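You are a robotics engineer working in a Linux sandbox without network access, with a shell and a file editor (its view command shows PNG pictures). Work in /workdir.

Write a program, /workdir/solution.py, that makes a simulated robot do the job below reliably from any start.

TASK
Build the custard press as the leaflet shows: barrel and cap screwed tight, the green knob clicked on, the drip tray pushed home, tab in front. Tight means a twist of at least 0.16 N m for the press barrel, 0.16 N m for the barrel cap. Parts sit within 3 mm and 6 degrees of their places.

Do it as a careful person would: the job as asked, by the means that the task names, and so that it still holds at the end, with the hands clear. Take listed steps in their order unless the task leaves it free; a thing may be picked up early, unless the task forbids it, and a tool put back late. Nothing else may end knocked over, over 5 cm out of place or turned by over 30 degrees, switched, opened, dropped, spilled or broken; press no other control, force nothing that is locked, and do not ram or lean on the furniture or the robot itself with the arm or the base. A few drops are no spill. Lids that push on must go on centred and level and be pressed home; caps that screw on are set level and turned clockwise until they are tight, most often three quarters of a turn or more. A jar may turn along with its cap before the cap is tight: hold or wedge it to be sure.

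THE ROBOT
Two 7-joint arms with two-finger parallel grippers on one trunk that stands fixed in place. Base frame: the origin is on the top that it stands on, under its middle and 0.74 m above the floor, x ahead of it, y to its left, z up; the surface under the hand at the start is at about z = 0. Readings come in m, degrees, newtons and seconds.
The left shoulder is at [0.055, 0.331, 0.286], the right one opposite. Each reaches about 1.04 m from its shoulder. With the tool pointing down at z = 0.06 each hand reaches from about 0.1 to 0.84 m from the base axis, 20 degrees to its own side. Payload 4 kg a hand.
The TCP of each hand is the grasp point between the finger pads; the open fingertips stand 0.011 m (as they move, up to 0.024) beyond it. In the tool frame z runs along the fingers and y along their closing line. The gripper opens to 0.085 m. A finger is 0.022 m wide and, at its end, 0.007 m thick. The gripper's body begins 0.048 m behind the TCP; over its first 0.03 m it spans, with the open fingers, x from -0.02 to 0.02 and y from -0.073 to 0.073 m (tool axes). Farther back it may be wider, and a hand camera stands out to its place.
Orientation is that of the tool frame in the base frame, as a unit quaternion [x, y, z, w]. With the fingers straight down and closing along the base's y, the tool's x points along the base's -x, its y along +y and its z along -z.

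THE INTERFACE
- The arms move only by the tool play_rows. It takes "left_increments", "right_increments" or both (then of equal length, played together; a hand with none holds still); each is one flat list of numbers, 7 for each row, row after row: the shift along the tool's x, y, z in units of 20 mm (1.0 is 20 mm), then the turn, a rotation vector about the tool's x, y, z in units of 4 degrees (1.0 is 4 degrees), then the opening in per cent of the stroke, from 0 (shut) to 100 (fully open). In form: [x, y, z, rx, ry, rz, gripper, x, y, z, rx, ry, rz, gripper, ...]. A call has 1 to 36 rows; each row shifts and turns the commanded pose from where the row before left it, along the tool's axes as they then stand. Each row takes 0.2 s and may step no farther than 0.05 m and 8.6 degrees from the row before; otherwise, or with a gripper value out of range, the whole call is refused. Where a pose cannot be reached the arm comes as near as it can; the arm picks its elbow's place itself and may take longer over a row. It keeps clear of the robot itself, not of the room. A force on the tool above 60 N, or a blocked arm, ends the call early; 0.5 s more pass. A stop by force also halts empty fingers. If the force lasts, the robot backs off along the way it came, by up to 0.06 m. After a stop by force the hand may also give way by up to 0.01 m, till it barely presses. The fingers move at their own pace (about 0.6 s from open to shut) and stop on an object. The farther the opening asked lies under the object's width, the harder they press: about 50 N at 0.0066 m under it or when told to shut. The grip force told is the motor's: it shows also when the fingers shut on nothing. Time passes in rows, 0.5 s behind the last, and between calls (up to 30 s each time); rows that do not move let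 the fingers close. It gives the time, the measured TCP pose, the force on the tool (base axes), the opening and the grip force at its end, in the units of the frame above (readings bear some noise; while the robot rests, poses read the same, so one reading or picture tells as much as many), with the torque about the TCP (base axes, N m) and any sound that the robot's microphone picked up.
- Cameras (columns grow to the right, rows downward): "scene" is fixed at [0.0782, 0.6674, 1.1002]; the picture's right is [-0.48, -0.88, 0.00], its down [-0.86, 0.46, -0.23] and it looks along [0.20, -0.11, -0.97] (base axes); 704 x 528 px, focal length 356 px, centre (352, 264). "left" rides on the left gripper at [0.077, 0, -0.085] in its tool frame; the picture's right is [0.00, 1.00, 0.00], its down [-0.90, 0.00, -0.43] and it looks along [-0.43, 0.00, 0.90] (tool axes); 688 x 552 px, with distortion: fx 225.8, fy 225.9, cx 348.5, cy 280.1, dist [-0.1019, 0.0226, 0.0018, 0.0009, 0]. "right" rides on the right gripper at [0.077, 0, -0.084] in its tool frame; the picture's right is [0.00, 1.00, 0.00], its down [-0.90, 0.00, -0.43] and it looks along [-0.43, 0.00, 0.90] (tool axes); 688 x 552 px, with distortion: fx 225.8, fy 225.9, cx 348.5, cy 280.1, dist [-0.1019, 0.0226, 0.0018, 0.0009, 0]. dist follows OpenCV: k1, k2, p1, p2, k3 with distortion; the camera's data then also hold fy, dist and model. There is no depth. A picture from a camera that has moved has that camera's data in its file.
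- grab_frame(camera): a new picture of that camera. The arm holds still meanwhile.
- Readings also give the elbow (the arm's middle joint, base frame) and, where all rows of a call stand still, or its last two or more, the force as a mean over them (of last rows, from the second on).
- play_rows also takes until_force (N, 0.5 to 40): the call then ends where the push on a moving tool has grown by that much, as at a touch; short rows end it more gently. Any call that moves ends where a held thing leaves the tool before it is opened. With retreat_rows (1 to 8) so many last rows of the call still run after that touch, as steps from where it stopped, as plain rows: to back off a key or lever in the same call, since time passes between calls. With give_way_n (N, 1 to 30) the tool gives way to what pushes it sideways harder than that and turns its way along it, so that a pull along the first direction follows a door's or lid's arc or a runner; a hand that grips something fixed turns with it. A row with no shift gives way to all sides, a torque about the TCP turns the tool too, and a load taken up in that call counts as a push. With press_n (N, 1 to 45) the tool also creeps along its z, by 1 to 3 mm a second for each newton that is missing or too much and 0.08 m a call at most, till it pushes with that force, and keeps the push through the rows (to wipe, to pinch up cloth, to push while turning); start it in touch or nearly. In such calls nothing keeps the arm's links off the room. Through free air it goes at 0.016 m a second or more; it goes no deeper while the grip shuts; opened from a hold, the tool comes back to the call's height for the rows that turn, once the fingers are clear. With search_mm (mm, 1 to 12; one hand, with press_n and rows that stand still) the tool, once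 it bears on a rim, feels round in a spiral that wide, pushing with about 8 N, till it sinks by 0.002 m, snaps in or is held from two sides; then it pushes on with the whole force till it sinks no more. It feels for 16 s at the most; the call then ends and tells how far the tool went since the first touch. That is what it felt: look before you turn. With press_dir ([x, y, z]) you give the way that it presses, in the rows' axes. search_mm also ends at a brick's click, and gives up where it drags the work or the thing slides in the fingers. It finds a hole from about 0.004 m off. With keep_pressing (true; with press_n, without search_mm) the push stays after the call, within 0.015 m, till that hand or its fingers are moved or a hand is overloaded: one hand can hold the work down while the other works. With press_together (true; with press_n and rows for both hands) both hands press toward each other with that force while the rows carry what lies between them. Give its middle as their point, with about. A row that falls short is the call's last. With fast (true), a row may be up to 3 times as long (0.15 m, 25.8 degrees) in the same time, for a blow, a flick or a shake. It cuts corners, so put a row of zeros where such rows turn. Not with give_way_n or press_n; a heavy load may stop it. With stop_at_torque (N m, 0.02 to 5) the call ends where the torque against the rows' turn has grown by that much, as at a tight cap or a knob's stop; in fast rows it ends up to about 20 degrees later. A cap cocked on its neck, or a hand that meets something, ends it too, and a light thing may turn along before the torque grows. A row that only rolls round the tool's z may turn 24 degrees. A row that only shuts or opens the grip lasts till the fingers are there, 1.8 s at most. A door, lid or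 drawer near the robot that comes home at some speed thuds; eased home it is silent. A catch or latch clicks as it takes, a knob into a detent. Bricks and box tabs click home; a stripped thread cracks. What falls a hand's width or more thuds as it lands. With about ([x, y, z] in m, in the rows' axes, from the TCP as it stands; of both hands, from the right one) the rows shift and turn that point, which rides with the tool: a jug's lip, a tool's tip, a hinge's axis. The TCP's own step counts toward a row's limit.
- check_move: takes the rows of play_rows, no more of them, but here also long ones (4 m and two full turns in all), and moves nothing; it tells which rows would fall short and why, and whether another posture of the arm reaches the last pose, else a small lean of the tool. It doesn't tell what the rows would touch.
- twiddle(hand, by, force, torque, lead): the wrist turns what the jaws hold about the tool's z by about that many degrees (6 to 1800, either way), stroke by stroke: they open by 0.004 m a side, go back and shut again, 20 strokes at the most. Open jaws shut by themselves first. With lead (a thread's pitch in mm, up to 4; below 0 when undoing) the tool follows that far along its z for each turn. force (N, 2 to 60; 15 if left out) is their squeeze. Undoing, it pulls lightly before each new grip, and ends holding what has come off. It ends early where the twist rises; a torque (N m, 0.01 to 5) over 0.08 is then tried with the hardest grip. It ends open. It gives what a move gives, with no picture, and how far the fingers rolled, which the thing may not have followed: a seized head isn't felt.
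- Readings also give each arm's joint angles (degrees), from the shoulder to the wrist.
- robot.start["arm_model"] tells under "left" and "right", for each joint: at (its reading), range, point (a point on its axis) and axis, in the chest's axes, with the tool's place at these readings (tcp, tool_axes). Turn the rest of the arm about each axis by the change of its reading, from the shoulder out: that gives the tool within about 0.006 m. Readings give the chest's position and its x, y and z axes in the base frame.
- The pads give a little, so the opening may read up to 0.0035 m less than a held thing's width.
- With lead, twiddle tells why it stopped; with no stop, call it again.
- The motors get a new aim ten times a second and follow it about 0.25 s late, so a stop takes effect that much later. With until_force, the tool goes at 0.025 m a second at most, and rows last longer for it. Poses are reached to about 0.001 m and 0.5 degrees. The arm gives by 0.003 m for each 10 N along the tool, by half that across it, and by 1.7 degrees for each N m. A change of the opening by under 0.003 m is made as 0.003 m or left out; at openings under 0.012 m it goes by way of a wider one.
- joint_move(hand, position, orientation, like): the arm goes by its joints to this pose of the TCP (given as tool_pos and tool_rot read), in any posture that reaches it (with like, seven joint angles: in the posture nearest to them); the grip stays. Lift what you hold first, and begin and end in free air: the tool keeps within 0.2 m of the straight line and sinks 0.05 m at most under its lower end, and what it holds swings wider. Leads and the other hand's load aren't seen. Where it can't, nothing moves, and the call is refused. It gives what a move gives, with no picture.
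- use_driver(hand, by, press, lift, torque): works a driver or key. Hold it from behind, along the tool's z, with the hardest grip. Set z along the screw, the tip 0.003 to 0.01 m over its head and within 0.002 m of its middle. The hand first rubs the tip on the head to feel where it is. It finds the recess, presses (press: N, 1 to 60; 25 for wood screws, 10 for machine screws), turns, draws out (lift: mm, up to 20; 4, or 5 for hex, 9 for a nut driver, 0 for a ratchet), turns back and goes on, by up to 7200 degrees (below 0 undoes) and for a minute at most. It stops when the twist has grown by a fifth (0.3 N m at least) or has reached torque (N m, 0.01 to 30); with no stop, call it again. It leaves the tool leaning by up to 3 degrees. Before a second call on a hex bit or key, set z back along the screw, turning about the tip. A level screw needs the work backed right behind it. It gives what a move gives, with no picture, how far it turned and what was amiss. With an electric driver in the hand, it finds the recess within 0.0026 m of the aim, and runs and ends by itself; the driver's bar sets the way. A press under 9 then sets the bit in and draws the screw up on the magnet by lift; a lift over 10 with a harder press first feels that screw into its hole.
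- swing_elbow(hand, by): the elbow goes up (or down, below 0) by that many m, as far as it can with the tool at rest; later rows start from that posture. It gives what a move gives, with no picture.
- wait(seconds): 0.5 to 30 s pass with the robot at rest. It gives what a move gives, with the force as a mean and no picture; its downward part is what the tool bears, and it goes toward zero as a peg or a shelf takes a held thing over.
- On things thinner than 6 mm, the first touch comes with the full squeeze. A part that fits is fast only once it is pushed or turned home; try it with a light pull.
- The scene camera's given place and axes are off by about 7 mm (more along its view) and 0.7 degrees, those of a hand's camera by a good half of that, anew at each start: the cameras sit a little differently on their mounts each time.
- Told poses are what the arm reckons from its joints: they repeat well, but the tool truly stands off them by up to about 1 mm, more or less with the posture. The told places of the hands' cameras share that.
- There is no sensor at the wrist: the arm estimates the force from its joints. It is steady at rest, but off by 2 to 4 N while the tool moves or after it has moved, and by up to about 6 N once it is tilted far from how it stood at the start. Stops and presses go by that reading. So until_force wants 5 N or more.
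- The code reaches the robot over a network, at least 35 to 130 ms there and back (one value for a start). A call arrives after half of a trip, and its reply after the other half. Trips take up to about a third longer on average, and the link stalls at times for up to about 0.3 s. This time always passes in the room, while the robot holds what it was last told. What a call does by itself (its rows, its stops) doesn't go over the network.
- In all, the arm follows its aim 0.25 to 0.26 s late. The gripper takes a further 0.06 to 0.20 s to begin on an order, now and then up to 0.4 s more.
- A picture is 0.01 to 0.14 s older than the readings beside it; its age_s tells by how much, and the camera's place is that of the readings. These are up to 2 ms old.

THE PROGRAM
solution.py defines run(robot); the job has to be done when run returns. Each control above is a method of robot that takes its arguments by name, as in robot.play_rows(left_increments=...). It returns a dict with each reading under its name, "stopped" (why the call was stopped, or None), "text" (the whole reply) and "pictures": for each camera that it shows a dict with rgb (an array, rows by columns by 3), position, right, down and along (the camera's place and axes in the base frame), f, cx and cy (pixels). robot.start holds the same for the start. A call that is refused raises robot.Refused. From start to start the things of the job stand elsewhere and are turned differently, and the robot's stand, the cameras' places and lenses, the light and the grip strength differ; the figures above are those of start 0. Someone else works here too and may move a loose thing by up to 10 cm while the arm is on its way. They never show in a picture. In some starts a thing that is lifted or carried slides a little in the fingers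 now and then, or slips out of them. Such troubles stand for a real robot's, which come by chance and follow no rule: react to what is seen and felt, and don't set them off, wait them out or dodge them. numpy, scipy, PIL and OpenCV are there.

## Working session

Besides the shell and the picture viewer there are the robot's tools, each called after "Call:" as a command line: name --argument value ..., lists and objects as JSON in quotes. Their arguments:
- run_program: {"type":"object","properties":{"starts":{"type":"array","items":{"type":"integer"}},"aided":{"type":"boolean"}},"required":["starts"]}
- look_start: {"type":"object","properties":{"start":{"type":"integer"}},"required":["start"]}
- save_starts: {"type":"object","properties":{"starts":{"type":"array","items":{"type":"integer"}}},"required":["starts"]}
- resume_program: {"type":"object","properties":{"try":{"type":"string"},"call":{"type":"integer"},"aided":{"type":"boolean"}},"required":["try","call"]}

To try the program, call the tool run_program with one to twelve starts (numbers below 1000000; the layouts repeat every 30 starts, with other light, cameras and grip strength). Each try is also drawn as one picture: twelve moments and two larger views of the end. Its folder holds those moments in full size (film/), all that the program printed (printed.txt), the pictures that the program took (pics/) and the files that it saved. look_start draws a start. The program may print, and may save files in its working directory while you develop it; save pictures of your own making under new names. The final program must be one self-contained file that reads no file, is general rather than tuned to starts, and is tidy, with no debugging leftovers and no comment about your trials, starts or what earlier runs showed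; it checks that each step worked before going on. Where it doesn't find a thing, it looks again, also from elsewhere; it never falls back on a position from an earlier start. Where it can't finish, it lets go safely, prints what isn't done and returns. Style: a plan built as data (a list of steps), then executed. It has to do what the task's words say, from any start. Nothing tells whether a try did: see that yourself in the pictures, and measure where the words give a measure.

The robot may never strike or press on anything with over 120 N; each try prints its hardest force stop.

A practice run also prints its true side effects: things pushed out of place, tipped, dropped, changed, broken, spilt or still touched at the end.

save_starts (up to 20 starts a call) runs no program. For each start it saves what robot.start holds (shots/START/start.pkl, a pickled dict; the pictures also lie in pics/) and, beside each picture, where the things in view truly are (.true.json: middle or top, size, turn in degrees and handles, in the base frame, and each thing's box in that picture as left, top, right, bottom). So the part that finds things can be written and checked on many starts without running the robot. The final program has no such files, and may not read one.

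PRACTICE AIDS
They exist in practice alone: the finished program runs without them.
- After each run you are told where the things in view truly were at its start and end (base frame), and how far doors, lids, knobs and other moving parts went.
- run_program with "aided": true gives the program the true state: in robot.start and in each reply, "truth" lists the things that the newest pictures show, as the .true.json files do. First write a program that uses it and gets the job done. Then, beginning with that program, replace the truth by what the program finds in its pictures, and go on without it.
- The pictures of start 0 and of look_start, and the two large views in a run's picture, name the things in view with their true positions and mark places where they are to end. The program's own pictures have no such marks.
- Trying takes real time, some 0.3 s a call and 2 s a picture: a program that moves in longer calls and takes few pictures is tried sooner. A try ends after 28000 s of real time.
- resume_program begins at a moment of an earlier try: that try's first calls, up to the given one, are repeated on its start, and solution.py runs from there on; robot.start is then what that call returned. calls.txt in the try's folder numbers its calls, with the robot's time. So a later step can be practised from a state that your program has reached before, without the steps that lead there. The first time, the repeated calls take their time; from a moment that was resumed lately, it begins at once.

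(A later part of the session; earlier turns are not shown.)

```bash
cd /workdir && cat src/10_geometry.py src/20_shape.py src/30_parts.py
```

```text
import contextlib
import copy
import itertools
import re
from collections import namedtuple
from functools import cached_property

import cv2
import numpy as np
from numpy.linalg import inv, norm
from scipy.spatial.transform import Rotation

# ----------------------------------------------------------------------------
# Geometry. Poses are 4 x 4 matrices; lengths are in m and angles in degrees.
# ----------------------------------------------------------------------------

MM = 0.001
X, Y, Z = np.eye(3)


def unit(v):
    v = np.asarray(v, float)
    return v / np.maximum(norm(v, axis=-1, keepdims=True), 1e-12)


def frame(position=(0, 0, 0), axes=np.eye(3)):
    pose = np.eye(4)
    pose[:3, :3], pose[:3, 3] = axes, position
    return pose


def shift(x=0.0, y=0.0, z=0.0):
    return frame((x, y, z))


def turn(axis, degrees):
    return frame(axes=cv2.Rodrigues(unit(axis) * np.radians(degrees))[0])


def nudge(six):
    """The pose for a shift (m) and a rotation vector (degrees)."""
    return frame(six[:3], cv2.Rodrigues(np.radians(np.asarray(six[3:], float)))[0])


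def carry(pose, points):
    return np.asarray(points, float) @ pose[:3, :3].T + pose[:3, 3]


def heading(v):
    return np.degrees(np.arctan2(v[1], v[0]))


def toward(degrees):
    return np.array([np.cos(np.radians(degrees)), np.sin(np.radians(degrees)), 0.0])


def wrap(degrees):
    return (degrees + 180) % 360 - 180


def angle(a, b):
    return np.degrees(np.arccos(np.clip(unit(a) @ unit(b), -1, 1)))


def rotation_between(a, b):
    """The rotation vector (degrees, in the axes of a) that turns pose a into pose b."""
    return Rotation.from_matrix(a[:3, :3].T @ b[:3, :3]).as_rotvec(degrees=True)


def between(a, b, share):
    pose = a @ nudge([0, 0, 0, *(rotation_between(a, b) * share)])
    pose[:3, 3] = a[:3, 3] + share * (b[:3, 3] - a[:3, 3])
    return pose


def pointing_down(position, yaw, pitch=0.0):
    """A tool pose with its camera toward yaw; a positive pitch leans the hand that way."""
    return frame(position) @ turn(Z, yaw) @ turn(Y, pitch) @ turn(X, 180)


class Shape:
    """A solid, given in mm: an outline (r, z) turned about z, and boxes.

    Upright bores (x, y, r, floor) and cuts (a point and the outward normal) take away from the boxes.
    Its marks are the edges that a picture shows: circles (x, y, r, z), lines (two points)
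    and the flanks of turned surfaces (two outline points).
    """

    GRID = 0.25 * MM

    def __init__(self, outline=(), boxes=(), bores=(), cuts=(), circles=(), lines=(), flanks=()):
        self.outline = np.reshape(outline, (-1, 2)) * MM
        self.boxes = np.reshape(boxes, (-1, 3, 2)) * MM
        self.bores = np.reshape(bores, (-1, 4)) * MM
        self.cuts = np.reshape(cuts, (-1, 2, 3)) * MM
        self.circles = np.reshape(circles, (-1, 4)) * MM
        self.lines = np.reshape(lines, (-1, 2, 3)) * MM
        self.flanks = np.reshape(flanks, (-1, 2, 2)) * MM

    @cached_property
    def section(self):
        """Signed distances to the outline, on a grid over r and z."""
        low = self.outline[:, 1].min() - 0.02
        size = ((self.outline.max(0) - [0, low] + 0.02) / self.GRID).astype(int)
        mask = np.zeros(size[::-1], np.uint8)
        corners = (self.outline - [0, low]) / self.GRID
        cv2.fillPoly(mask, [np.round(corners).astype(np.int32)], 1)
        outer, inner = (cv2.distanceTransform(m, cv2.DIST_L2, 5) for m in (1 - mask, mask))
        return low, np.where(mask, 1 - inner, outer) * self.GRID

    @cached_property
    def skin(self):
        """Points spread over the surface."""
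        points = [np.zeros((0, 3))]
        for a, b in zip(self.outline, np.roll(self.outline, -1, 0)):
            for radius, z in np.linspace(a, b, int(norm(b - a) / 0.007) + 1, False):
                turns = np.linspace(0, 2 * np.pi, 4 * int(radius / 0.005) + 4, False)
                points.append(np.c_[radius * np.cos(turns), radius * np.sin(turns), z + 0 * turns])
        for box in self.boxes:
            step = max(0.01, np.ptp(box, axis=1).max() / 12)
            points.append(list(itertools.product(*(np.linspace(lo, hi, int((hi - lo) / step) + 2) for lo, hi in box))))
        points = np.vstack(points)
        return points[np.abs(self.distance(points)) < 0.6 * MM]

    @cached_property
    def middle(self):
        return (self.skin.min(0) + self.skin.max(0)) / 2

    @cached_property
    def radius(self):
        return norm(self.skin - self.middle, axis=1).max()

    def distance(self, points):
        """How far points lie outside the solid (below 0: inside)."""
        x, y, z = np.moveaxis(points, -1, 0)
        gap = np.full(x.shape, np.inf)
        for box in self.boxes:
            dx, dy, dz = (np.maximum(lo - c, c - hi) for c, (lo, hi) in zip((x, y, z), box))
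            out = np.sqrt(np.maximum(dx, 0) ** 2 + np.maximum(dy, 0) ** 2 + np.maximum(dz, 0) ** 2)
            gap = np.minimum(gap, out + np.minimum(np.maximum(np.maximum(dx, dy), dz), 0))
        for bx, by, radius, floor in self.bores:
            gap = np.maximum(gap, np.minimum(radius - np.hypot(x - bx, y - by), z - floor))
        for point, normal in self.cuts:
            gap = np.maximum(gap, (points - point) @ unit(normal))
        if len(self.outline):
            low, table = self.section
            row, col = (z - low) / self.GRID, np.hypot(x, y) / self.GRID
            i, j = np.clip(row, 0, table.shape[0] - 1), np.minimum(col, table.shape[1] - 1)
            near = table[(i + 0.5).astype(int), (j + 0.5).astype(int)]
            gap = np.minimum(gap, near + np.hypot(row - i, col - j) * self.GRID)
        return gap

    def hides(self, points, eye):
        """Which of the points this solid hides from the eye."""
        rays = unit(eye - points)
        along = ((self.middle - points) * rays).sum(1)
        chord = np.sqrt(np.maximum(self.radius ** 2 - norm(self.middle - points, axis=1) ** 2 + along ** 2, 0))
        run, end = np.maximum(along - chord, 0.8 * MM), np.minimum(along + chord, norm(eye - points, axis=1))
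        hidden = np.zeros(len(points), bool)
        while len(live := np.flatnonzero((run < end) & ~hidden)):
            gap = self.distance(points[live, None] + rays[live, None] * (run[live, None] + [0, MM, 2 * MM])[..., None])
            hidden[live] = gap.min(1) < -0.15 * MM
            run[live] += 2 * MM + np.maximum(gap[:, 2], MM)
        return hidden

    def marks(self, eye, spacing):
        """Points on the edges as seen from the eye, and the edges' directions there."""
        points, tangents = [], []
        for x, y, radius, z in self.circles:
            a = np.linspace(0, 2 * np.pi, max(10, int(2 * np.pi * radius / spacing)), False)
            points.append(np.c_[x + radius * np.cos(a), y + radius * np.sin(a), z + 0 * a])
            tangents.append(np.c_[-np.sin(a), np.cos(a), 0 * a])
        lines = list(self.lines)
        for (r0, z0), (r1, z1) in self.flanks:
            cosine = (r0 + (r1 - r0) * (eye[2] - z0) / (z1 - z0)) / max(norm(eye[:2]), MM)
            for side in (-1, 1) if abs(cosine) < 0.97 else ():
                out = toward(heading(eye) + side * np.degrees(np.arccos(cosine)))
                lines.append((out * r0 + Z * z0, out * r1 + Z * z1))
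        for a, b in lines:
            count = max(1, int(norm(b - a) / spacing))
            points.append(a + np.outer((np.arange(count) + 0.5) / count, b - a))
            tangents.append(np.tile(unit(b - a), (count, 1)))
        return np.vstack(points), np.vstack(tangents)


def rim(x0, x1, y0, y1, heights, inset=0.0):
    """The four sides of a level rectangle at these heights, each shortened by inset at both ends."""
    return ([((x0 + inset, y, z), (x1 - inset, y, z)) for y in (y0, y1) for z in heights]
            + [((x, y0 + inset, z), (x, y1 - inset, z)) for x in (x0, x1) for z in heights])


def rings(*corners):
    return [(0, 0, r, z) for r, z in corners]
# ----------------------------------------------------------------------------
# The things of the job. Sizes in this section are in mm.
# ----------------------------------------------------------------------------

class Part:
    """A kind of thing: its shape and colour, the tilts it can rest at and where it is held.

    A pinch is a point (x, y, z), the yaw of the hand there, the width between the pads
    and how far the fingertips should reach past the point. Paint is some points that show its colour.
    """

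    def __init__(self, name, shape, colour, pinches=(), tilts=(0,), paint=()):
        self.name, self.shape, self.colour, self.pinches, self.tilts = name, shape, colour, pinches, tilts
        self.round = not len(shape.boxes)
        self.paint = np.multiply(paint, MM) if paint else np.random.default_rng(0).permutation(shape.skin)[:80]

    def resting(self, tilt):
        """The pose on the table at this tilt, with the part's middle over the origin."""
        pose = turn(Y, tilt) @ frame(-self.shape.middle * [not self.round, not self.round, 1])
        return shift(z=-carry(pose, self.shape.skin)[:, 2].min()) @ pose


def nozzle(name, colour):
    return Part(name, Shape(
        outline=[(6, 0), (8, 0), (14, 12), (14, 25), (23.5, 25), (23.5, 33), (15, 33), (15, 36), (11, 36), (11, 12)],
        circles=rings((23.5, 33), (23.5, 25), (15, 36), (11, 36), (8, 0)),
        flanks=[((8, 0), (14, 12)), ((14, 12), (14, 25)), ((23.5, 25), (23.5, 33))]),
        colour, pinches=[(0, 0, 31, 0, 47, 6)], tilts=(0, 58, 180))


STEEL_NOZZLE, BLUE_NOZZLE = nozzle("steel nozzle", "grey"), nozzle("blue nozzle", "blue")

STAND = Part("stand", Shape(
    outline=[(15.5, 60), (22.9, 60), (22.9, 74), (15.5, 74)],
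    boxes=[((-61.8, 74.8), (-99.7, 49.7), (0, 11.5)), ((-54, 116), (-36, 36), (58.5, 66)),
           ((-52, -42), (-30, 30), (10, 59)), ((42, 52), (-30, 30), (10, 59)),
           ((-45.5, -40.6), (-61, 30), (10, 18)), ((40.6, 45.5), (-61, 30), (10, 18)),
           ((-39, 39), (36, 41), (10, 20))],
    bores=[(0, 0, 15.5, 30), (86, 0, 14.6, 30)],
    circles=[*rings((22.9, 74), (15.5, 74)), (86, 0, 14.6, 66)],
    lines=[*rim(-61.8, 74.8, -99.7, 49.7, (0, 11.5), 4), *rim(-54, 116, -36, 36, (58.5, 66), 4)]), "cream")

TRAY = Part("drip tray", Shape(
    boxes=[((-38.3, 38.3), (-40.6, 40.6), (0, 1.8)), ((-15.4, 15.4), (-43.8, -41), (0, 35.8)),
           ((-38.3, -36.5), (-40.6, 40.6), (0, 14)), ((36.5, 38.3), (-40.6, 40.6), (0, 14)),
           ((-38.3, 38.3), (-40.6, -38.8), (0, 14)), ((-38.3, 38.3), (38.8, 40.6), (0, 14))],
    lines=[*rim(-38.3, 38.3, -40.6, 40.6, [14], 5), *rim(-37.1, 37.1, -39.4, 39.4, [1.8], 4),
           *rim(-15.4, 15.4, -43.8, -41, [35.8]), *[((x, -40.6, 15), (x, -40.6, 35)) for x in (-15.4, 15.4)]]),
    "grey", pinches=[(0, -42.5, 30, yaw, 31 if yaw % 180 else 4, 9) for yaw in (90, 0, 270, 180)])

RING = Part("seal ring", Shape(
    outline=[(16, 0), (23.4, 0), (23.4, 6), (16, 6)],
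    circles=rings((23.4, 6), (23.4, 0), (16, 6), (16, 0))), "red", pinches=[(0, 0, 3, 0, 41.5, 6)])

BARREL = Part("barrel", Shape(
    outline=[(25.5, 0), (29.8, 0), (29.8, 28), (23.4, 28), (23.4, 86), (24, 86), (24, 95), (21.2, 95), (21.2, 21),
             (25.5, 21)],
    circles=rings((29.8, 0), (25.5, 0), (29.8, 28), (24, 95), (21.2, 95)),
    flanks=[((29.8, 0), (29.8, 28)), ((23.4, 28), (23.4, 86))]),
    "grey", pinches=[(0, 0, 72, 0, 48, 12), (0, 0, 16, 0, 60, 8)], tilts=(0, 95, 180))

PISTON = Part("piston", Shape(
    outline=[(0, 0), (20.3, 0), (20.3, 13.2), (5, 13.2), (5, 124), (0, 124)],
    circles=rings((20.3, 0), (20.3, 13.2), (5, 124)), flanks=[((20.3, 0), (20.3, 13.2)), ((5, 15), (5, 124))]),
    "grey", pinches=[(0, 0, 108, 0, 10, 12), (0, 0, 55, 0, 10, 8)], tilts=(0, 98),
    paint=[*(r * toward(a) + 9 * Z for r in (11, 19) for a in range(0, 360, 30)), *(z * Z for z in (40, 80, 122))])

CAP = Part("barrel cap", Shape(
    outline=[(25.5, 0), (29.3, 0), (29.3, 17.8), (6.1, 17.8), (6.1, 13), (25.5, 13)],
    circles=rings((29.3, 0), (25.5, 0), (29.3, 17.8), (6.1, 17.8), (6.1, 13)), flanks=[((29.3, 0), (29.3, 17.8))]),
    "black", pinches=[(0, 0, 14, 0, 59, 9)], tilts=(0, 90, 180))

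COLLAR = Part("collar", Shape(
    outline=[(5.6, 0), (11.8, 0), (11.8, 20), (5.6, 20)],
    circles=rings((11.8, 0), (11.8, 20), (5.6, 20), (5.6, 0)), flanks=[((11.8, 0), (11.8, 20))]),
    "orange", pinches=[(0, 0, 14, 0, 24, 8)], tilts=(0, 90))

KNOB = Part("knob", Shape(
    outline=[(5.2, 0), (11.6, 0), (11.6, 15), (21, 18.5), (21, 28), (16, 32), (0, 32), (0, 14), (5.2, 14)],
    circles=rings((11.6, 0), (5.2, 0), (21, 18.5), (21, 28)), flanks=[((11.6, 0), (11.6, 15)), ((21, 18.5), (21, 28))]),
    "green", pinches=[(0, 0, 25, 0, 42, 7)], tilts=(0, 64, 180))

HOLDER = Part("ring holder", Shape(
    outline=[(0, 30), (19.5, 30), (19.5, 43), (14, 43), (14, 46), (0, 46)],
    boxes=[((-100, 100), (-30, 30), (0, 35.2))],
    circles=[(x, 0, 15.6, 35.2) for x in (-68, 68)], lines=rim(-100, 100, -30, 30, [35.2], 3)), "wood")

LEAFLET = Part("leaflet", Shape(
    boxes=[((-211, 211), (-94, 110), (0, 268))], cuts=[((0, -94, 0), (0, -100, 53))],
    lines=[((-205, -94, 0), (205, -94, 0)), *[((x, -94, 0), (x, -41, 100)) for x in (-211, 211)]]),
    "paper", paint=[(x, -94 + 0.53 * z, z) for x in range(-200, 201, 25) for z in (8, 32, 64)])
LEAFLET_FRONT = MM * np.array([(x, -104, 0) for x in range(-200, 201, 25)]
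                              + [(x, y, 0) for x in (-221, 221) for y in (-90, -75, -60, -45)])

ARM_BASE = Shape(outline=[(0, 0), (47, 0), (47, 280), (0, 280)])
POLE = Shape(outline=[(0, 0), (45, 0), (45, 800), (0, 800)])
POLE_FOOT = Shape(outline=[(0, 0), (62, 0), (62, 30), (45, 110), (0, 110)])
WALL = Shape(boxes=[((-900, 900), (130, 400), (0, 900))])
```

```bash
cd /workdir && cat src/40_vision.py
```

```text
# ----------------------------------------------------------------------------
# Seeing. Solids are pairs of a shape and its pose.
# ----------------------------------------------------------------------------

# Ranges of log(red / green), log(blue / green) and log(brightness), each less the table's.
COLOURS = {
    "table": ((-0.06, 0.045), (-0.08, 0.04), (-1.3, 0.5)),
    "cream": ((0.12, 0.24), (-0.2, 0.05), (-0.7, 1)),
    "paper": ((0.12, 0.2), (0.02, 0.1), (-0.3, 1)),
    "grey": ((0.035, 0.26), (-0.02, 0.22), (-1.2, 1)),
    "black": ((-0.05, 0.3), (0.0, 0.3), (-4, -0.3)),
    "wood": ((0.25, 0.5), (-0.45, -0.12), (-1.3, 0.4)),
    "red": ((0.6, 4), (-0.36, 0.15), (-2, 1)),
    "orange": ((0.45, 1.6), (-3, -0.3), (-1.5, 1)),
    "green": ((-3, -0.2), (-3, -0.15), (-2, 1)),
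    "blue": ((-3, -0.05), (0.3, 3), (-2, 1)),
}
SEEN = 1
BIT = {"any": SEEN, **{name: 2 << i for i, name in enumerate(COLOURS)}}
BALL = unit([p for p in itertools.product((-1, 0, 1), repeat=3) if any(p)])

# How far a fit may shift (m) and turn (degrees) a thing, along and about three axes.
RESTING = (0.02, 0.02, 0, 0, 0, 10)
ANYHOW = (0.004, 0.004, 0.004, 6, 6, 6)
LEVEL = (0.004, 0.004, 0.004, 0, 0, 6)
GRIPPED = (0, 0.001, 0, 0, 0, 0.5)
CREEPING = (0.0002, 0.0005, 0.0002, 0, 0.2, 0.1)
SLIDING = (0.003, 0.0005, 0.003, 0.2, 4, 0.2)
MOUNT_PLAY = (0.004, 0.004, 0.006, 0.5, 0.5, 0.5)

Sighting = namedtuple("Sighting", "quality pose mount")


def best(sightings):
    return max(sightings, key=lambda sighting: sighting.quality, default=Sighting(0, None, None))


def foremost(scored, count):
    """Of pairs of a score and an item, the items with the highest scores."""
    return [item for _, item in sorted(scored, key=lambda pair: -pair[0])[:count]]


def table_colour(rgb):
    """The median of the pale green pixels, or None if there are few."""
    pixels = rgb[::4, ::4].reshape(-1, 3) + 4.0
    red, blue = (np.log(pixels[:, i] / pixels[:, 1]) for i in (0, 2))
    green = (red + blue < -0.13) & (red > -0.35) & (red < -0.03) & (blue > -0.35) & (pixels[:, 1] > 70)
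    return np.median(pixels[green], 0) if green.mean() > 0.04 else None


class View:
    """One picture of the hand camera: where things fall in it, its colours and its edges."""

    def __init__(self, picture, tool, width, table, mount):
        axes = Rotation.from_matrix(np.transpose([picture[key] for key in ("right", "down", "along")]))
        self.told, self.tool, self.width = frame(picture["position"], axes.as_matrix()), tool, width
        self.focal, self.centre = np.array([picture["f"], picture["fy"]]), np.array([picture["cx"], picture["cy"]])
        self.rgb, self.distortion, self.table = picture["rgb"], picture["dist"], table
        self.gain = 150 / table[1]
        self.correct(mount)

    def correct(self, mount):
        """Take the camera to sit off its told place by this much."""
        self.pose = self.told @ mount
        self.labels = self.colours() * self.uncovered()

    @property
    def eye(self):
        return self.pose[:3, 3]

    def project(self, points):
        x, y, z = np.moveaxis(carry(inv(self.pose), points), -1, 0)
        x, y = (np.clip(c / np.maximum(z, 1e-4), -4, 4) for c in (x, y))
        k1, k2, p1, p2, k3 = self.distortion
        r2 = x * x + y * y
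        scale = 1 + r2 * (k1 + r2 * (k2 + r2 * k3)) + 2 * (p1 * y + p2 * x)
        return np.stack([x * scale + p2 * r2, y * scale + p1 * r2], -1) * self.focal + self.centre

    def shows(self, points):
        """The colour bits at these points; 0 outside the picture and behind the hand."""
        return sample(self.labels, self.project(points))

    def colours(self):
        logs = np.log((cv2.GaussianBlur(np.float32(self.rgb), (0, 0), 0.7) + 4) / np.float32(self.table))
        features = np.dstack([logs[..., 0] - logs[..., 1], logs[..., 2] - logs[..., 1], logs.mean(2)])
        labels, cross = np.full(features.shape[:2], SEEN, np.uint16), cv2.getStructuringElement(cv2.MORPH_CROSS, (3, 3))
        for name, ranges in COLOURS.items():
            grow = cv2.erode if name == "table" else cv2.dilate
            labels[grow(cv2.inRange(features, *np.transpose(ranges)), cross) > 0] |= BIT[name]
        return labels

    def uncovered(self):
        mask = np.zeros(self.rgb.shape[:2], np.uint8)
        mask[4:-4, 4:-4] = 1
        for x, y, z, radius in np.vstack(hand_spheres(self.width)):
            if x < 0.03 and z > -0.09:
                self.blank(mask, carry(self.tool, [x, y, z] + BALL * (radius * (1.3 if z < -0.03 else 1) + 1.5 * MM)))
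        return mask

    def blank(self, layer, points):
        """Clear the layer within the outline of these points."""
        pixels = self.project(points[carry(inv(self.pose), points)[:, 2] > 0.005])
        if len(pixels):
            cv2.fillConvexPoly(layer, cv2.convexHull(np.round(pixels).astype(np.int32)), 0)

    @cached_property
    def grain(self):
        """For each pixel, how clearly an edge runs near it, and the doubled angle of its normal."""
        red, green, blue = cv2.split(cv2.GaussianBlur(self.rgb * np.float32(self.gain), (0, 0), 0.8))
        tensor = 0
        for layer in ((red + green + blue) / 3, 1.5 * (red - green), 1.5 * (blue - green)):
            gx, gy = (cv2.Sobel(layer, cv2.CV_32F, *order, scale=1 / 8) for order in ((1, 0), (0, 1)))
            tensor = tensor + np.dstack([gx * gx - gy * gy, 2 * gx * gy, gx * gx + gy * gy])
        tensor = cv2.GaussianBlur(tensor, (0, 0), 0.8)
        return np.float16(tensor[..., :2] / (tensor[..., 2:] + 25))

    def agreement(self, pixels, normals):
        """For each set of pixels, how well edges with these normals run through them."""
        doubled = np.c_[normals[:, 0] ** 2 - normals[:, 1] ** 2, 2 * normals[:, 0] * normals[:, 1]]
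        return np.tensordot(np.float64(sample(self.grain, pixels)), doubled, 2)

    def open_to(self, points, solids):
        """Which of the points are in the picture and not hidden."""
        keep = self.shows(points) > 0
        for shape, pose in solids:
            keep[keep] = ~shape.hides(carry(inv(pose), points[keep]), carry(inv(pose), self.eye))
        return keep

    def marks(self, shape, pose, solids=(), spacing=3.0):
        """The shape's visible edge points, their pixels and the edges' normals in the picture."""
        eye = carry(inv(pose), self.eye)
        points, tangents = shape.marks(eye, max(spacing * norm(eye - shape.middle) / self.focal[0], shape.radius / 30))
        keep = self.open_to(carry(pose, points), [(shape, pose), *solids])
        points, ahead = carry(pose, points[keep]), carry(pose, points[keep] + 0.1 * MM * tangents[keep])
        pixels = self.project(points)
        return points, pixels, unit(self.project(ahead) - pixels)[:, ::-1] * [1, -1]

    def edges(self, pixels, normals, reach):
        """How far along each normal the likeliest edge lies (pixels), and how clear it is (0 to 1)."""
        steps = np.arange(-reach - 1, reach + 1.01, 0.25)
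        places, along = pixels[:, None] + steps[:, None] * normals[:, None], normals[:, None, ::-1] * [1, -1]
        image = np.float32(self.rgb)
        left, middle, right = (cv2.remap(image, np.float32(places + k * along), None, cv2.INTER_CUBIC)
                               for k in (-1, 0, 1))
        profile = (left + middle + right) / 3
        slope = self.gain * norm(profile[:, 4:] - profile[:, :-4], axis=-1)
        before, here, after = slope[:, :-2], slope[:, 1:-1], slope[:, 2:]
        merit = np.where((here > before) & (here >= after), here * np.exp(-(steps[3:-3] / reach) ** 2), 0)
        peak = np.arange(len(pixels)), merit.argmax(1)
        fine = 0.125 * (before - after)[peak] / np.minimum((before + after - 2 * here)[peak], -1e-6)
        across = self.gain * norm((left - right)[:, 3:-3][peak], axis=-1) / 2
        clear = np.clip((here[peak] - 1.5 * across - 3) / 10, 0, 1) * (merit[peak] > 0)
        return steps[3:-3][peak[1]] + np.clip(fine, -0.25, 0.25), clear


def sample(layer, pixels):
    cols, rows = (np.clip(pixels[..., i] + 0.5, 0, layer.shape[1 - i] - 1).astype(int) for i in (0, 1))
    return layer[rows, cols]


def levers(points, pulls, pivot):
    """How pixel offsets with these gradients grow with a shift and a turn in the pivot's axes."""
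    return np.c_[pulls @ pivot[:3, :3], np.radians(np.cross(points - pivot[:3, 3], pulls) @ pivot[:3, :3])]


def crowded(pixels, normals):
    """Which edge points have another edge running close beside them."""
    apart = pixels[None] - pixels[:, None]
    across = np.abs((apart * normals[:, None]).sum(-1))
    return ((across > 0.7) & (norm(apart, axis=-1) < 3.2) & (np.abs(normals @ normals.T) > 0.93)).any(1)


def fit(part, pose, views, solids=(), play=RESTING, axes=np.eye(3), reaches=(4, 3, 2, 1.5, 1.5), mount_play=0):
    """Move the part within its play till its edges lie on those of the pictures.

    With mount_play the camera's place on the hand is fitted too.
    """
    spread, state = np.r_[play, np.broadcast_to(mount_play, 6)], np.zeros(12)
    pivot, start = frame(carry(pose, part.shape.middle), axes), pose
    cameras, views = [view.pose for view in views], [copy.copy(view) for view in views]
    for reach in reaches:
        table = [np.zeros((0, 15))]
        for view in views:
            points, pixels, normals = view.marks(part.shape, pose, solids)
            if len(points):
                pulls = np.transpose([((view.project(points + 0.1 * MM * axis) - pixels) * normals).sum(1)
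                                      for axis in (X, Y, Z)]) / (0.1 * MM)
                slopes = np.c_[levers(points, pulls, pivot), -levers(points, pulls, view.pose)] * spread
                table.append(np.c_[slopes, *view.edges(pixels, normals, reach), 1 - 0.8 * crowded(pixels, normals)])
        table, step = np.vstack(table), np.zeros(12)
        slopes, (offsets, clear, alone) = table[:, :12], table[:, 12:].T
        for _ in range(6):
            weighted = slopes.T * clear * alone / (1 + ((offsets - slopes @ step) / (0.3 * reach)) ** 2) ** 2
            step = np.linalg.solve(weighted @ slopes + np.eye(12), weighted @ offsets - state)
        state = state + step
        pose = pivot @ nudge((state * spread)[:6]) @ inv(pivot) @ start
        for view, camera in zip(views, cameras):
            view.pose = camera @ nudge((state * spread)[6:])
    found = (clear * alone) @ np.exp(-(offsets - slopes @ step) ** 2) / (alone.sum() + 8)
    return Sighting(found * painted(part, pose, views, solids) ** 0.5, pose, inv(views[0].told) @ views[0].pose)


class Tracing:
    """The edges of a shape just as one picture shows them. It stands in for the shape in later fits."""

    def __init__(self, shape, pose, view, squash):
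        points, pixels, normals = view.marks(shape, pose @ squash, spacing=2)
        offsets, clear = view.edges(pixels, normals, 2.5)
        across, along = (ways @ view.pose[:3, :2].T for ways in (normals, normals[:, ::-1] * [1, -1]))
        points = points + across * (offsets * carry(inv(view.pose), points)[:, 2] / view.focal[0])[:, None]
        self.points, self.tangents = carry(inv(pose), points[clear > 0.4]), along[clear > 0.4] @ pose[:3, :3]
        self.middle, self.radius = shape.middle, shape.radius

    def marks(self, eye, spacing):
        return self.points, self.tangents

    def hides(self, points, eye):
        return np.zeros(len(points), bool)


def follow_in_hand(part, holds, view, solids):
    """A sighting of a held part that has had these poses in the tool's frame and may have slid since."""
    def sight(start, play, reaches):
        return fit(part, view.tool @ start, [view], solids, play, view.tool[:3, :3], reaches)

    stayed = best(sight(held, CREEPING, (2.5, 1.5, 1.5)) for held in holds)
    if stayed.quality > 0.7:
        return stayed
    points, tangents = (carry(holds[-1], part.shape.points + k * part.shape.tangents)[::2] for k in (0, 0.1 * MM))
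    shifts = MM * np.array([(x, 0, z) for x in np.arange(-14, 14.1, 0.7) for z in np.arange(-6, 18, 0.7)])
    starts = []
    for pitch in np.arange(-30, 31, 2.0):
        swivel = shift(z=0.012) @ turn(Y, pitch) @ shift(z=-0.012)
        here, ahead = (view.project(carry(view.tool @ swivel, p)) for p in (points, tangents))
        pixels = view.project(carry(view.tool, carry(swivel, points) + shifts[:, None]))
        scores = view.agreement(pixels, unit(ahead - here)[:, ::-1] * [1, -1])
        starts.append((scores.max(), frame(shifts[scores.argmax()]) @ swivel @ holds[-1]))
    slid = best(sight(start, SLIDING, (3, 2, 1.5, 1.5)) for start in foremost(starts, 4))
    return slid if 1 - slid.quality < 0.65 * (1 - stayed.quality) else stayed


def painted(part, pose, views, solids):
    """The share of the part, as far as it is in sight, that has its colour."""
    points = carry(pose, part.paint)
    labels = np.concatenate([view.shows(points[view.open_to(points, solids)]) for view in views])
    return (labels & BIT[part.colour] > 0).sum() / (len(labels) + 1)


def fit_near(part, poses, views, solids=()):
    """The best fit from those of the poses, or of small level shifts of them, whose edges agree best."""
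    span = max(13.5, 80 * part.shape.radius)
    shifts = np.array(list(itertools.product(np.arange(-span, span + 1, 1.5) * MM, repeat=2)))
    starts = []
    for pose in poses:
        total = np.zeros(len(shifts))
        for view in views:
            points, pixels, normals = view.marks(part.shape, pose, solids, spacing=5)
            moves = np.array([view.project(points + MM * axis) - pixels for axis in (X, Y)]) / MM
            total += view.agreement(pixels + np.tensordot(shifts, moves, 1), normals)
        starts.append((total.max(), shift(*shifts[total.argmax()]) @ pose))
    return best(fit(part, start, views, solids) for start in foremost(starts, 3))


def supported(part, pose, solids):
    """Whether the table or a flat top of one of the solids is right under the part."""
    points = carry(pose, part.shape.skin)
    lowest = points[points[:, 2] < points[:, 2].min() + 2 * MM]
    gaps = [shape.distance(carry(inv(place), lowest)).min() for shape, place in solids if len(shape.boxes)]
    return lowest[0, 2] < 0.005 or any(abs(gap) < 0.004 for gap in gaps)


def fringe(part, pose):
    """Points on the table a little outside the part's footprint."""
    if part is LEAFLET:
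        return carry(pose, LEAFLET_FRONT)
    points = carry(pose, part.shape.skin)
    ways = np.array([toward(a) for a in range(5, 360, 20)])
    corners = (points[(points @ ways.T).argmax(0)] + 0.012 * ways) * [1, 1, 0]
    return np.vstack([corners, (corners + np.roll(corners, 1, 0)) / 2])


class Field:
    """A grid over a stretch of the table, with what some views show at its cells, level by level."""

    CELL, LEVEL, MARGIN = 0.004, 0.008, 60

    def __init__(self, views, low, high):
        self.views = views
        xs, ys = (np.arange(a, b, self.CELL) for a, b in zip(low, high))
        self.ground = np.stack(np.meshgrid(xs, ys, [0.0], indexing="ij"), -1)[:, :, 0]
        self.labels, self.shares = {}, {}

    def at(self, level):
        if level not in self.labels:
            self.labels[level] = np.array([view.shows(self.ground + level * self.LEVEL * Z) for view in self.views])
        return self.labels[level]

    @cached_property
    def table(self):
        """The cells within the outline of the table."""
        green = np.uint8((self.at(0) & BIT["table"]).any(0))
        mask, cells = np.zeros_like(green), cv2.findNonZero(cv2.morphologyEx(green, cv2.MORPH_OPEN, np.ones((7, 7))))
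        return (mask if cells is None else cv2.fillConvexPoly(mask, cv2.convexHull(cells), 1)) > 0

    def share(self, colour, level):
        """How well the views agree on this colour; for the table, one view that shows it is enough."""
        if (colour, level) not in self.shares:
            hits = (self.at(level) & BIT[colour] > 0).sum(0)
            share = hits > 0 if colour == "table" else (hits / ((self.at(level) > 0).sum(0) + 0.2)) ** 2
            self.shares[colour, level] = np.pad(np.uint8(255 * share), self.MARGIN)
        return self.shares[colour, level]

    def match(self, colour, points):
        """For each cell, how well the points have this colour if their origin stands there."""
        total = np.zeros(self.ground.shape[:2], np.uint16)
        for i, j, level in np.round(points / [self.CELL, self.CELL, self.LEVEL]).astype(int):
            i, j = (min(max(k + self.MARGIN, 0), 2 * self.MARGIN) for k in (i, j))
            total += self.share(colour, level)[i:i + total.shape[0], j:j + total.shape[1]]
        return total / np.float32(255 * len(points))

    def room(self, solids):
        """For each cell, how far it lies from the footprints of the solids."""
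        free = np.ones(self.ground.shape[:2], np.uint8)
        for shape, pose in solids:
            points = carry(pose, shape.skin)
            cells = (points[points[:, 2] < 0.05] - self.ground[0, 0])[:, 1::-1] / self.CELL
            if len(cells):
                cv2.fillConvexPoly(free, cv2.convexHull(np.round(cells).astype(np.int32)), 0)
        return cv2.distanceTransform(free, cv2.DIST_L2, 5) * self.CELL

    def guesses(self, part, rest, solids):
        """For each likely place of a part that rests like this, the poses that suit its colour there."""
        steps = 1 if part.round and abs(rest[2, 2]) > 0.99 else int(min(90, part.shape.radius * 800))
        poses = [turn(Z, yaw) @ rest for yaw in np.linspace(0, 360, steps, False)]
        scores = np.array([self.match(part.colour, carry(pose, part.paint))
                           * (0.1 + self.match("table", fringe(part, pose)) ** 2) for pose in poses], np.float16)
        inland = cv2.erode(np.uint8(self.table), np.ones((7, 7))) > 0
        peaks = np.float32(scores.max(0) * np.where(inland | (part is LEAFLET), 1, 0.2))
        size = int(0.6 * part.shape.radius / self.CELL) * 2 + 1
        tops = (peaks == cv2.dilate(peaks, np.ones((size, size)))) & (peaks > 0.015)
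        if carry(rest, part.shape.skin)[:, 2].min() < 0.005:
            tops &= self.room(solids) > min(0.5 * part.shape.radius, 0.016)
        spots = []
        for spot in self.ground[tops][np.argsort(-peaks[tops])][:30]:
            near = norm(self.ground - spot, axis=-1) < 0.3 * part.shape.radius
            cells, local = self.ground[near], scores[:, near]
            places = [frame(cells[row.argmax()]) @ pose for pose, row in zip(poses, local)
                      if row.max() >= 0.7 * local.max()]
            if supported(part, places[0], solids) and all(norm(spot - other) > 0.01 for other in spots):
                spots.append(spot)
                yield places

    def best_views(self, part, pose, solids, count=3):
        """The views that show most of the part, and largest."""
        points = carry(pose, part.paint)
        merits = [view.open_to(points, solids).mean() ** 2 / norm(view.eye - points.mean(0)) for view in self.views]
        return foremost([pair for pair in zip(merits, self.views) if pair[0] > 0.3 * max(merits)], count)

    def search(self, part, rest, solids, count=7):
        """Sightings of a part that rests like this."""
        return [fit_near(part, poses, views, solids)
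                for poses in itertools.islice(self.guesses(part, rest, solids), count)
                if (views := self.best_views(part, poses[0], solids))]


class Clutter:
    """Whatever stands on the table beside the known solids, and all that lies beyond its edge."""

    TOPS = np.array([12, 24, 36, 50, 66, 85, 110, 140, 180, 230, 290]) * MM
    MARGIN = 0.008

    def __init__(self, field, solids):
        self.corner, layers = field.ground[0, 0, :2], []
        for view in field.views:
            known = np.ones(view.labels.shape, np.uint8)
            for shape, pose in solids:
                view.blank(known, carry(pose, shape.skin))
            layers.append(view.labels * (cv2.erode(known, np.ones((7, 7))) | (view.labels & BIT["table"] > 0)))
        standing, distances = field.table.copy(), []
        for bottom in np.r_[0.002, self.TOPS[:-1]]:
            points = field.ground[standing] + bottom * Z
            labels = np.array([sample(layer, view.project(points)) for view, layer in zip(field.views, layers)])
            standing[standing] = ~(labels & BIT["table"]).any(0) & ((labels > 0).sum(0) >= 2)
            standing = cv2.morphologyEx(np.uint8(standing), cv2.MORPH_OPEN, np.ones((3, 3))) > 0
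            taken = standing | ~field.table & (bottom < 0.03)
            distances.append(np.minimum(cv2.distanceTransform(np.uint8(~taken), cv2.DIST_L2, 5), 100) * field.CELL)
        self.distances = np.dstack(distances)

    def depth(self, centres, radii):
        """How deep each set of spheres comes into the clutter's margin."""
        i, j = (np.clip((centres[..., k] - self.corner[k]) / Field.CELL + 0.5, 0, self.distances.shape[k] - 1).astype(int)
                for k in (0, 1))
        gaps = np.hypot(self.distances[i, j], np.maximum(centres[..., 2:] - self.TOPS, 0)).min(-1)
        return np.maximum(radii + self.MARGIN - gaps, 0).max(-1)
```

```bash
cd /workdir && cat dev/lib.py dev/p3.py dev/ed.py dev/trace.py b.sh build.sh lg.sh truth.py
```

```text
import sys,pickle,glob,time,os; sys.path.insert(0,'/workdir/dev'); os.environ['OMP_NUM_THREADS']=os.environ['OPENBLAS_NUM_THREADS']='1'
from mont import mont
for f in sorted(glob.glob('/workdir/src/[1-8]*.py')): exec(compile(open(f).read(),f,'exec'))
exec(open('/workdir/dev/tw.py').read())
cv2.setNumThreads(1)
np.set_printoptions(precision=1,suppress=True,linewidth=170)
BYNAME={p.name:p for p in TN}
def records(run):
    out=[]
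    with open(f'/workdir/runs/{run}/views.pkl','rb') as f:
        while True:
            try: out.append(pickle.load(f))
            except (EOFError,pickle.UnpicklingError): return out
def mk(r,mount=None):
    v=View({**r['pic'],'rgb':cv2.imdecode(r['pic']['rgb'],1)},r['tool'],r['width'],r['table'],r['mount'] if mount is None else mount)
    v.poses={BYNAME[n]:T for n,T in r['poses'].items()}; v.load=r['load'] and (BYNAME[r['load'][0]],r['load'][1]); v.n=r['n']; v.seated=r['seated']
    return v
def load(run,idx=None):
    R=records(run); m=R[-1]['mount']
    return [mk(R[i],m) for i in (range(len(R)) if idx is None else idx)]
def ab(T): return '%s tilt %.1f yaw %.0f' % (T[:3, 3] * 1000, angle(T[:3, 2], Z), heading(T[:3, 0]))
PAL=dict(table=(60,90,60),cream=(230,220,150),grey=(170,170,190),paper=(255,255,255),black=(40,40,90),wood=(150,100,50),red=(255,0,0),orange=(255,150,0),green=(0,255,0),blue=(0,80,255))
def labimg(v):
    im=np.zeros(v.rgb.shape,np.uint8); im[v.labels>0]=(120,0,120)
    for n,c in PAL.items(): im[v.labels&BIT[n]>0]=c[::-1]
    im[v.labels==0]=v.rgb[v.labels==0][:,::-1]//2+20
    return im
def overlay(v,items,zoom=1,crop=None,solids=()):
    lo,hi=np.array([0,0]),np.array(v.rgb.shape[1::-1]); U=[np.zeros((0,2))]
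    for p,T in items: U.append(v.marks(p.shape,T,[(q.shape,W) for q,W in items if q is not p]+list(solids))[1])
    U=np.vstack(U)
    if isinstance(crop,tuple): lo,hi=np.array(crop[:2]),np.array(crop[2:])
    elif crop and len(U): lo=np.maximum(U.min(0)-crop,0).astype(int); hi=(U.max(0)+crop).astype(int)
    im=cv2.resize(v.rgb[lo[1]:hi[1],lo[0]:hi[0],::-1],None,fx=zoom,fy=zoom,interpolation=cv2.INTER_CUBIC)
    for u in (U-lo+0.5)*zoom-0.5: cv2.circle(im,tuple(np.round(u).astype(int)),1 if zoom>1 else 0,(255,0,255),-1)
    return im
def known(v): return list(v.poses.items())+([(v.load[0],v.tool@v.load[1])] if v.load else [])
def survey_of(run):
    """(views of the first survey, truth poses)"""
    s=int(run.split('start')[1])
    if os.path.exists(f'/workdir/runs/{run}/views.pkl'):
        R=[]
        with open(f'/workdir/runs/{run}/views.pkl','rb') as f:
            for _ in range(10): R.append(pickle.load(f))
        return [mk(r,np.eye(4)) for r in R],tworld(s)
    V=[]
    for d in pickle.load(open(f'/workdir/runs/{run}/shots.pkl','rb')):
        if d['cam']!='left': continue
        st=d['state']; tool=frame(st['left_tool_pos'],Rotation.from_quat(st['left_tool_rot']).as_matrix()); c=table_colour(d['pic']['rgb'])
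        V.append(View(d['pic'],tool,st['left_gripper_width'],c if c is not None else V[-1].table,np.eye(4)))
    return V[:10],tworld(s)
class FakeArm: shoulder=np.array([0.06,0.33,0.286])
def offline(W=None):
    w=Assembler.__new__(Assembler); w.arm=FakeArm; w.poses,w.seated,w.lost={},{},{}; w.planner=Planner(w.arm,w.poses); w.load=None; w.mount=np.eye(4); return w
exec(open('/workdir/dev/lib.py').read())
class R: start=_tr.start(3)
L=Arm(Link(R),'left')
class NoC:
    def depth(s,c,r): return np.zeros(c.shape[:-2])
for s in range(30):
    W=tworld(s); P=Planner(L,W); P.clutter=NoC(); S=W[STAND]; seat=S@shift(0,-.005,.0115)
    pads,forward=hand_spheres(0.0)[0],S[:3,1]; tab=seat@shift(0,-0.0438,0.02); out=[]
    for yaw in (90,270,0,180):
        row=[]
        for lean in (-15,0,15,30,45):
            tool=tab@turn(X,lean)@pointing_down((0,0,0),yaw)@shift(z=-fingertip(0)); c=carry(tool,pads[:,:3])-tab[:3,3]
            T=frame(-forward*(c@forward+pads[:,3])[c[:,2]<0.018].max())@tool; B=frame(-forward*0.069)@T
            a,b=P.rate(T[None],0.,TRAY)[0],P.rate(B[None],0.,TRAY)[0]
            row.append('%.0f'%(a+b) if np.isfinite(a+b) else 'x' if not np.isfinite(a) else 'b')
        out.append(' '.join(row))
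    res=[]
    for v in (-62,-30,-12,-5):
        w=P.transfer(TRAY,W[TRAY],Goal([S@shift(0,v*MM,.0125)],frame(S[:3,:3]@[0,-.112-v*MM,.0]),45)); res.append('%.1f'%w.cost if w else '-')
    print(s,' | '.join(out),'  carry',*res)
def sub(p,*pairs):
    p='/workdir/'+p; s=open(p).read()
    for a,b in zip(pairs[::2],pairs[1::2]):
        assert s.count(a)==1,(p,a,s.count(a)); s=s.replace(a,b)
    open(p,'w').write(s)
def cut(p,a,b,new):
    p='/workdir/'+p; s=open(p).read(); assert s.count(a)==1,(a,s.count(a)); i=s.index(a); j=s.index(b,i) if b else len(s); open(p,'w').write(s[:i]+new+s[j:])
V,A,PL,W,PN,PT,TR='src/40_vision.py','src/50_arm.py','src/60_planner.py','src/70_worker.py','src/80_plan.py','src/30_parts.py','dev/trace.py'
# dev tracing: wraps methods, logs to log.txt, dumps view meta
import resource, os, time, pickle, functools
np.set_printoptions(precision=1, suppress=True, linewidth=200)
cv2.setNumThreads(1)
_J = open('joints.txt', 'w', buffering=1); _F = open('log.txt', 'w', buffering=1); _S = dict(n=0, d=0, w=None, pics=0, last=None)
def _log(*a):
    w = _S['w']; print('[%d p%d %.0fs c%.0f]' % (_S['n'], _S['pics'], w.link.readings['time'] if w else 0, time.process_time()), ' ' * _S['d'], *a, file=_F)
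def _rel(T):
    w = _S['w']; U = inv(w.poses[STAND]) @ T if STAND in w.poses else T
    return '%s tilt %.1f' % (U[:3, 3] * 1000, angle(U[:3, 2], Z))
def _ab(p, T): return '%s tilt %.1f yaw %.0f' % (T[:3, 3] * 1000, angle(T[:3, 2], Z), heading(T[:3, 0]))
def _wrap(cls, name, after=None, before=None, quiet=False):
    f = getattr(cls, name)
    @functools.wraps(f)
    def g(self, *a, **k):
        if isinstance(self, Worker): _S['w'] = self
        tag = ' '.join(x.name if isinstance(x, Part) else x.part.name if hasattr(x, 'way') else '' for x in a).strip()
        pre = before(self, *a, **k) if before else None
        if not quiet: _log(name, tag); _S['d'] += 1
        try: r = f(self, *a, **k)
        except Trouble as e:
            if not quiet or after: _log('!!', name, e)
            raise
        finally:
            if not quiet: _S['d'] -= 1
        if after:
            t = after(self, r, pre, *a, **k)
            if t: _log(name, tag, '->', t)
        return r
    setattr(cls, name, g)
_call = Link.call
def _counted(self, control, **k):
    _S['n'] += 1; r = _call(self, control, **k)
    if control != 'grab_frame':
        print(_S['n'], control, np.round(r['left_joint angles']).astype(int), np.array(r['left_tool_pos']) * 1000, 'w %.1f' % (r['left_gripper_width'] * 1000), 'F', np.array(r['left_ft_force']), np.round(r['right_joint angles']).astype(int) if _S['n'] < 4 else '', file=_J)
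        t = [l for l in r['text'].split('\n') if l and not l.startswith(('left_', 'right_', 'chest', 'time', 'left joints'))]
        if t: _log('  .', control, {a: b for a, b in k.items() if 'incr' not in a and a != 'press_dir'}, t, 'F', np.array(r['left_ft_force']))
    return r
Link.call = _counted
_fit = fit
_FITS = []
def fit(part, *a, **k):
    r = _fit(part, *a, **k); _FITS.append((part, r)); del _FITS[:-60]; return r
_meta = open('views.pkl', 'wb')
def _look(s, v, pre):
    _S['pics'] += 1
    pickle.dump(dict(n=_S['n'], pic={**s.link.readings['pictures']['left'], 'rgb': cv2.imencode('.png', v.rgb)[1]}, tool=v.tool, width=v.width, table=v.table, mount=s.mount,
                     poses={p.name: T for p, T in s.poses.items()}, seated=[p.name for p in s.seated], load=s.load and (s.load[0].name, s.load[1]), truth=s.link.readings.get('truth')), _meta); _meta.flush()
_wrap(Worker, 'look', _look, quiet=True)
for n in ('take_stock', 'survey', 'find'): _wrap(Worker, n)
for n in ('assemble', 'pick', 'set_down', 'push_home', 'centre_ring', 'screw_tight', 'click_on', 'recover'): _wrap(Assembler, n)
_wrap(Worker, 'calibrate', lambda s, r, p, st, v: 'q %.2f mount %s %s stand %s' % (st.quality, s.mount[:3, 3] * 1000, rotation_between(np.eye(4), s.mount) * 10, _ab(STAND, st.pose)), quiet=True)
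_wrap(Worker, 'sightings', lambda s, r, p, part, f: ' | '.join('%.2f %s' % (x.quality, _ab(part, x.pose)) for x in r[:2]) + ' next ' + str([round(float(x.quality), 2) for x in r[2:5]]), quiet=True)
_wrap(Worker, 'locate', lambda s, r, p, part, *a: '%s %s' % (r, _ab(part, s.poses[part]) if r else ''), quiet=True)
_wrap(Worker, 'confirm', lambda s, r, p, part, v, **k: '%s q %.2f moved %s' % (r, max(_FITS[-1][1].quality, 0), (s.poses[part] - p)[:2, 3] * 1000) if not r or _FITS[-1][1].quality < 0.5 or norm((s.poses[part] - p)[:2, 3]) > 0.0009 else None, lambda s, part, v, **k: s.poses[part], quiet=True)
_TN = {'stand':'press stand','piston':'press piston','collar':'portion collar','barrel':'press barrel','knob':'palm knob'}
def _true(part):
    t = _S['w'].link.readings.get('truth') or []
    t = t.get('things', []) if isinstance(t, dict) else t
    return next((x for x in t if x['name'] == _TN.get(part.name, part.name)), None)
def _insp(s, r, p, v):
    part = s.load[0]; T = s.load[1]; t = _true(part)
    d = '%s p%.1f' % ((carry(T, part.shape.middle) - carry(p, part.shape.middle)) * 1000, rotation_between(np.eye(4), T @ inv(p))[1])
    err = '' if not t else 'ERR %s tilt %s' % ((carry(T, part.shape.middle) - carry(inv(v.tool), t['centre'])) * 1000, t['tilt'])
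    return 'q %s took %s at %s %s' % (' '.join('%.2f' % x[1].quality for x in _FITS[1:3]), d, _rel(v.tool @ T), err)
def _pre(s, v): _FITS.clear(); return s.load[1]
_wrap(Assembler, 'inspect', _insp, _pre, quiet=True)
_wrap(Assembler, 'grasp', lambda s, r, p, part, t: 'cost %.1f lean %.0f/%.0f w %.1f held %s' % (t.cost, angle(t.pick[:3, 2], -Z), angle(t.grip.pose[:3, 2], -Z), s.arm.width * 1000, s.load[1][:3, 3] * 1000), quiet=True)
_wrap(Assembler, 'insert', lambda s, r, p, st: _rel(s.arm.pose @ s.load[1]))
_wrap(Arm, 'press', lambda s, r, p, *a, **k: _rel(s.pose @ _S['w'].load[1]) if _S['w'].load else None, quiet=True)
_chk = Assembler.check
def _check(s, step):
    try: _chk(s, step)
    finally: _log('check', step.part.name, *['q %.2f %s' % (x.quality, _rel(x.pose)) for _, x in _FITS[-2:]], 'MB', resource.getrusage(0).ru_maxrss // 1024)
Assembler.check = _check
#!/bin/bash
cd /workdir; ./build.sh src/[1-8]0*.py dev/trace.py
#!/bin/bash
# usage: build.sh files... -> solution.py
out=/workdir/solution.py; : > $out
for f in "$@"; do cat $f >> $out; printf '\n\n' >> $out; done
python - <<'P'
s=open('/workdir/solution.py').read().rstrip()+'\n'
open('/workdir/solution.py','w').write(s); compile(s,'solution.py','exec')
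P
#!/bin/bash
# lg.sh run [from-regex to-regex]: compact log
grep -v "joints allow a turn about the tool's z of: \[[-0-9., ]*\]\"\] F" /workdir/runs/$1/log.txt | sed -e 's/ tilt 0.0//g' -e 's/  */ /g' -e 's/\[ /[/g' -e 's/ \]/]/g' -e 's/ yaw -\?0 / /g' -e "s/; the commanded pose [^\"']*//" -e 's/ (left hand)//' -e 's/the force on the tool changed by as much as was asked/FORCE/' -e "s/{'hand': 'left', 'by.*lead': 2}//" -e 's/ c[0-9]*\]/]/' -e 's/ next \[.*//' | cut -c1-220 | if [ -n "$2" ]; then sed -n "/$2/,/$3/p"; else cat; fi
import json,pickle
names=['press stand','steel nozzle','blue nozzle','seal ring','press piston','portion collar','drip tray','press barrel','barrel cap','palm knob']
def truth(s):
    T={}
    for c in ['scene','left','right']:
        for t in json.load(open(f'/workdir/shots/{s}/pics/000_{c}.true.json'))['things']:
            T[t['name']]=t
    return T
def start(s): return pickle.load(open(f'/workdir/shots/{s}/start.pkl','rb'))
```

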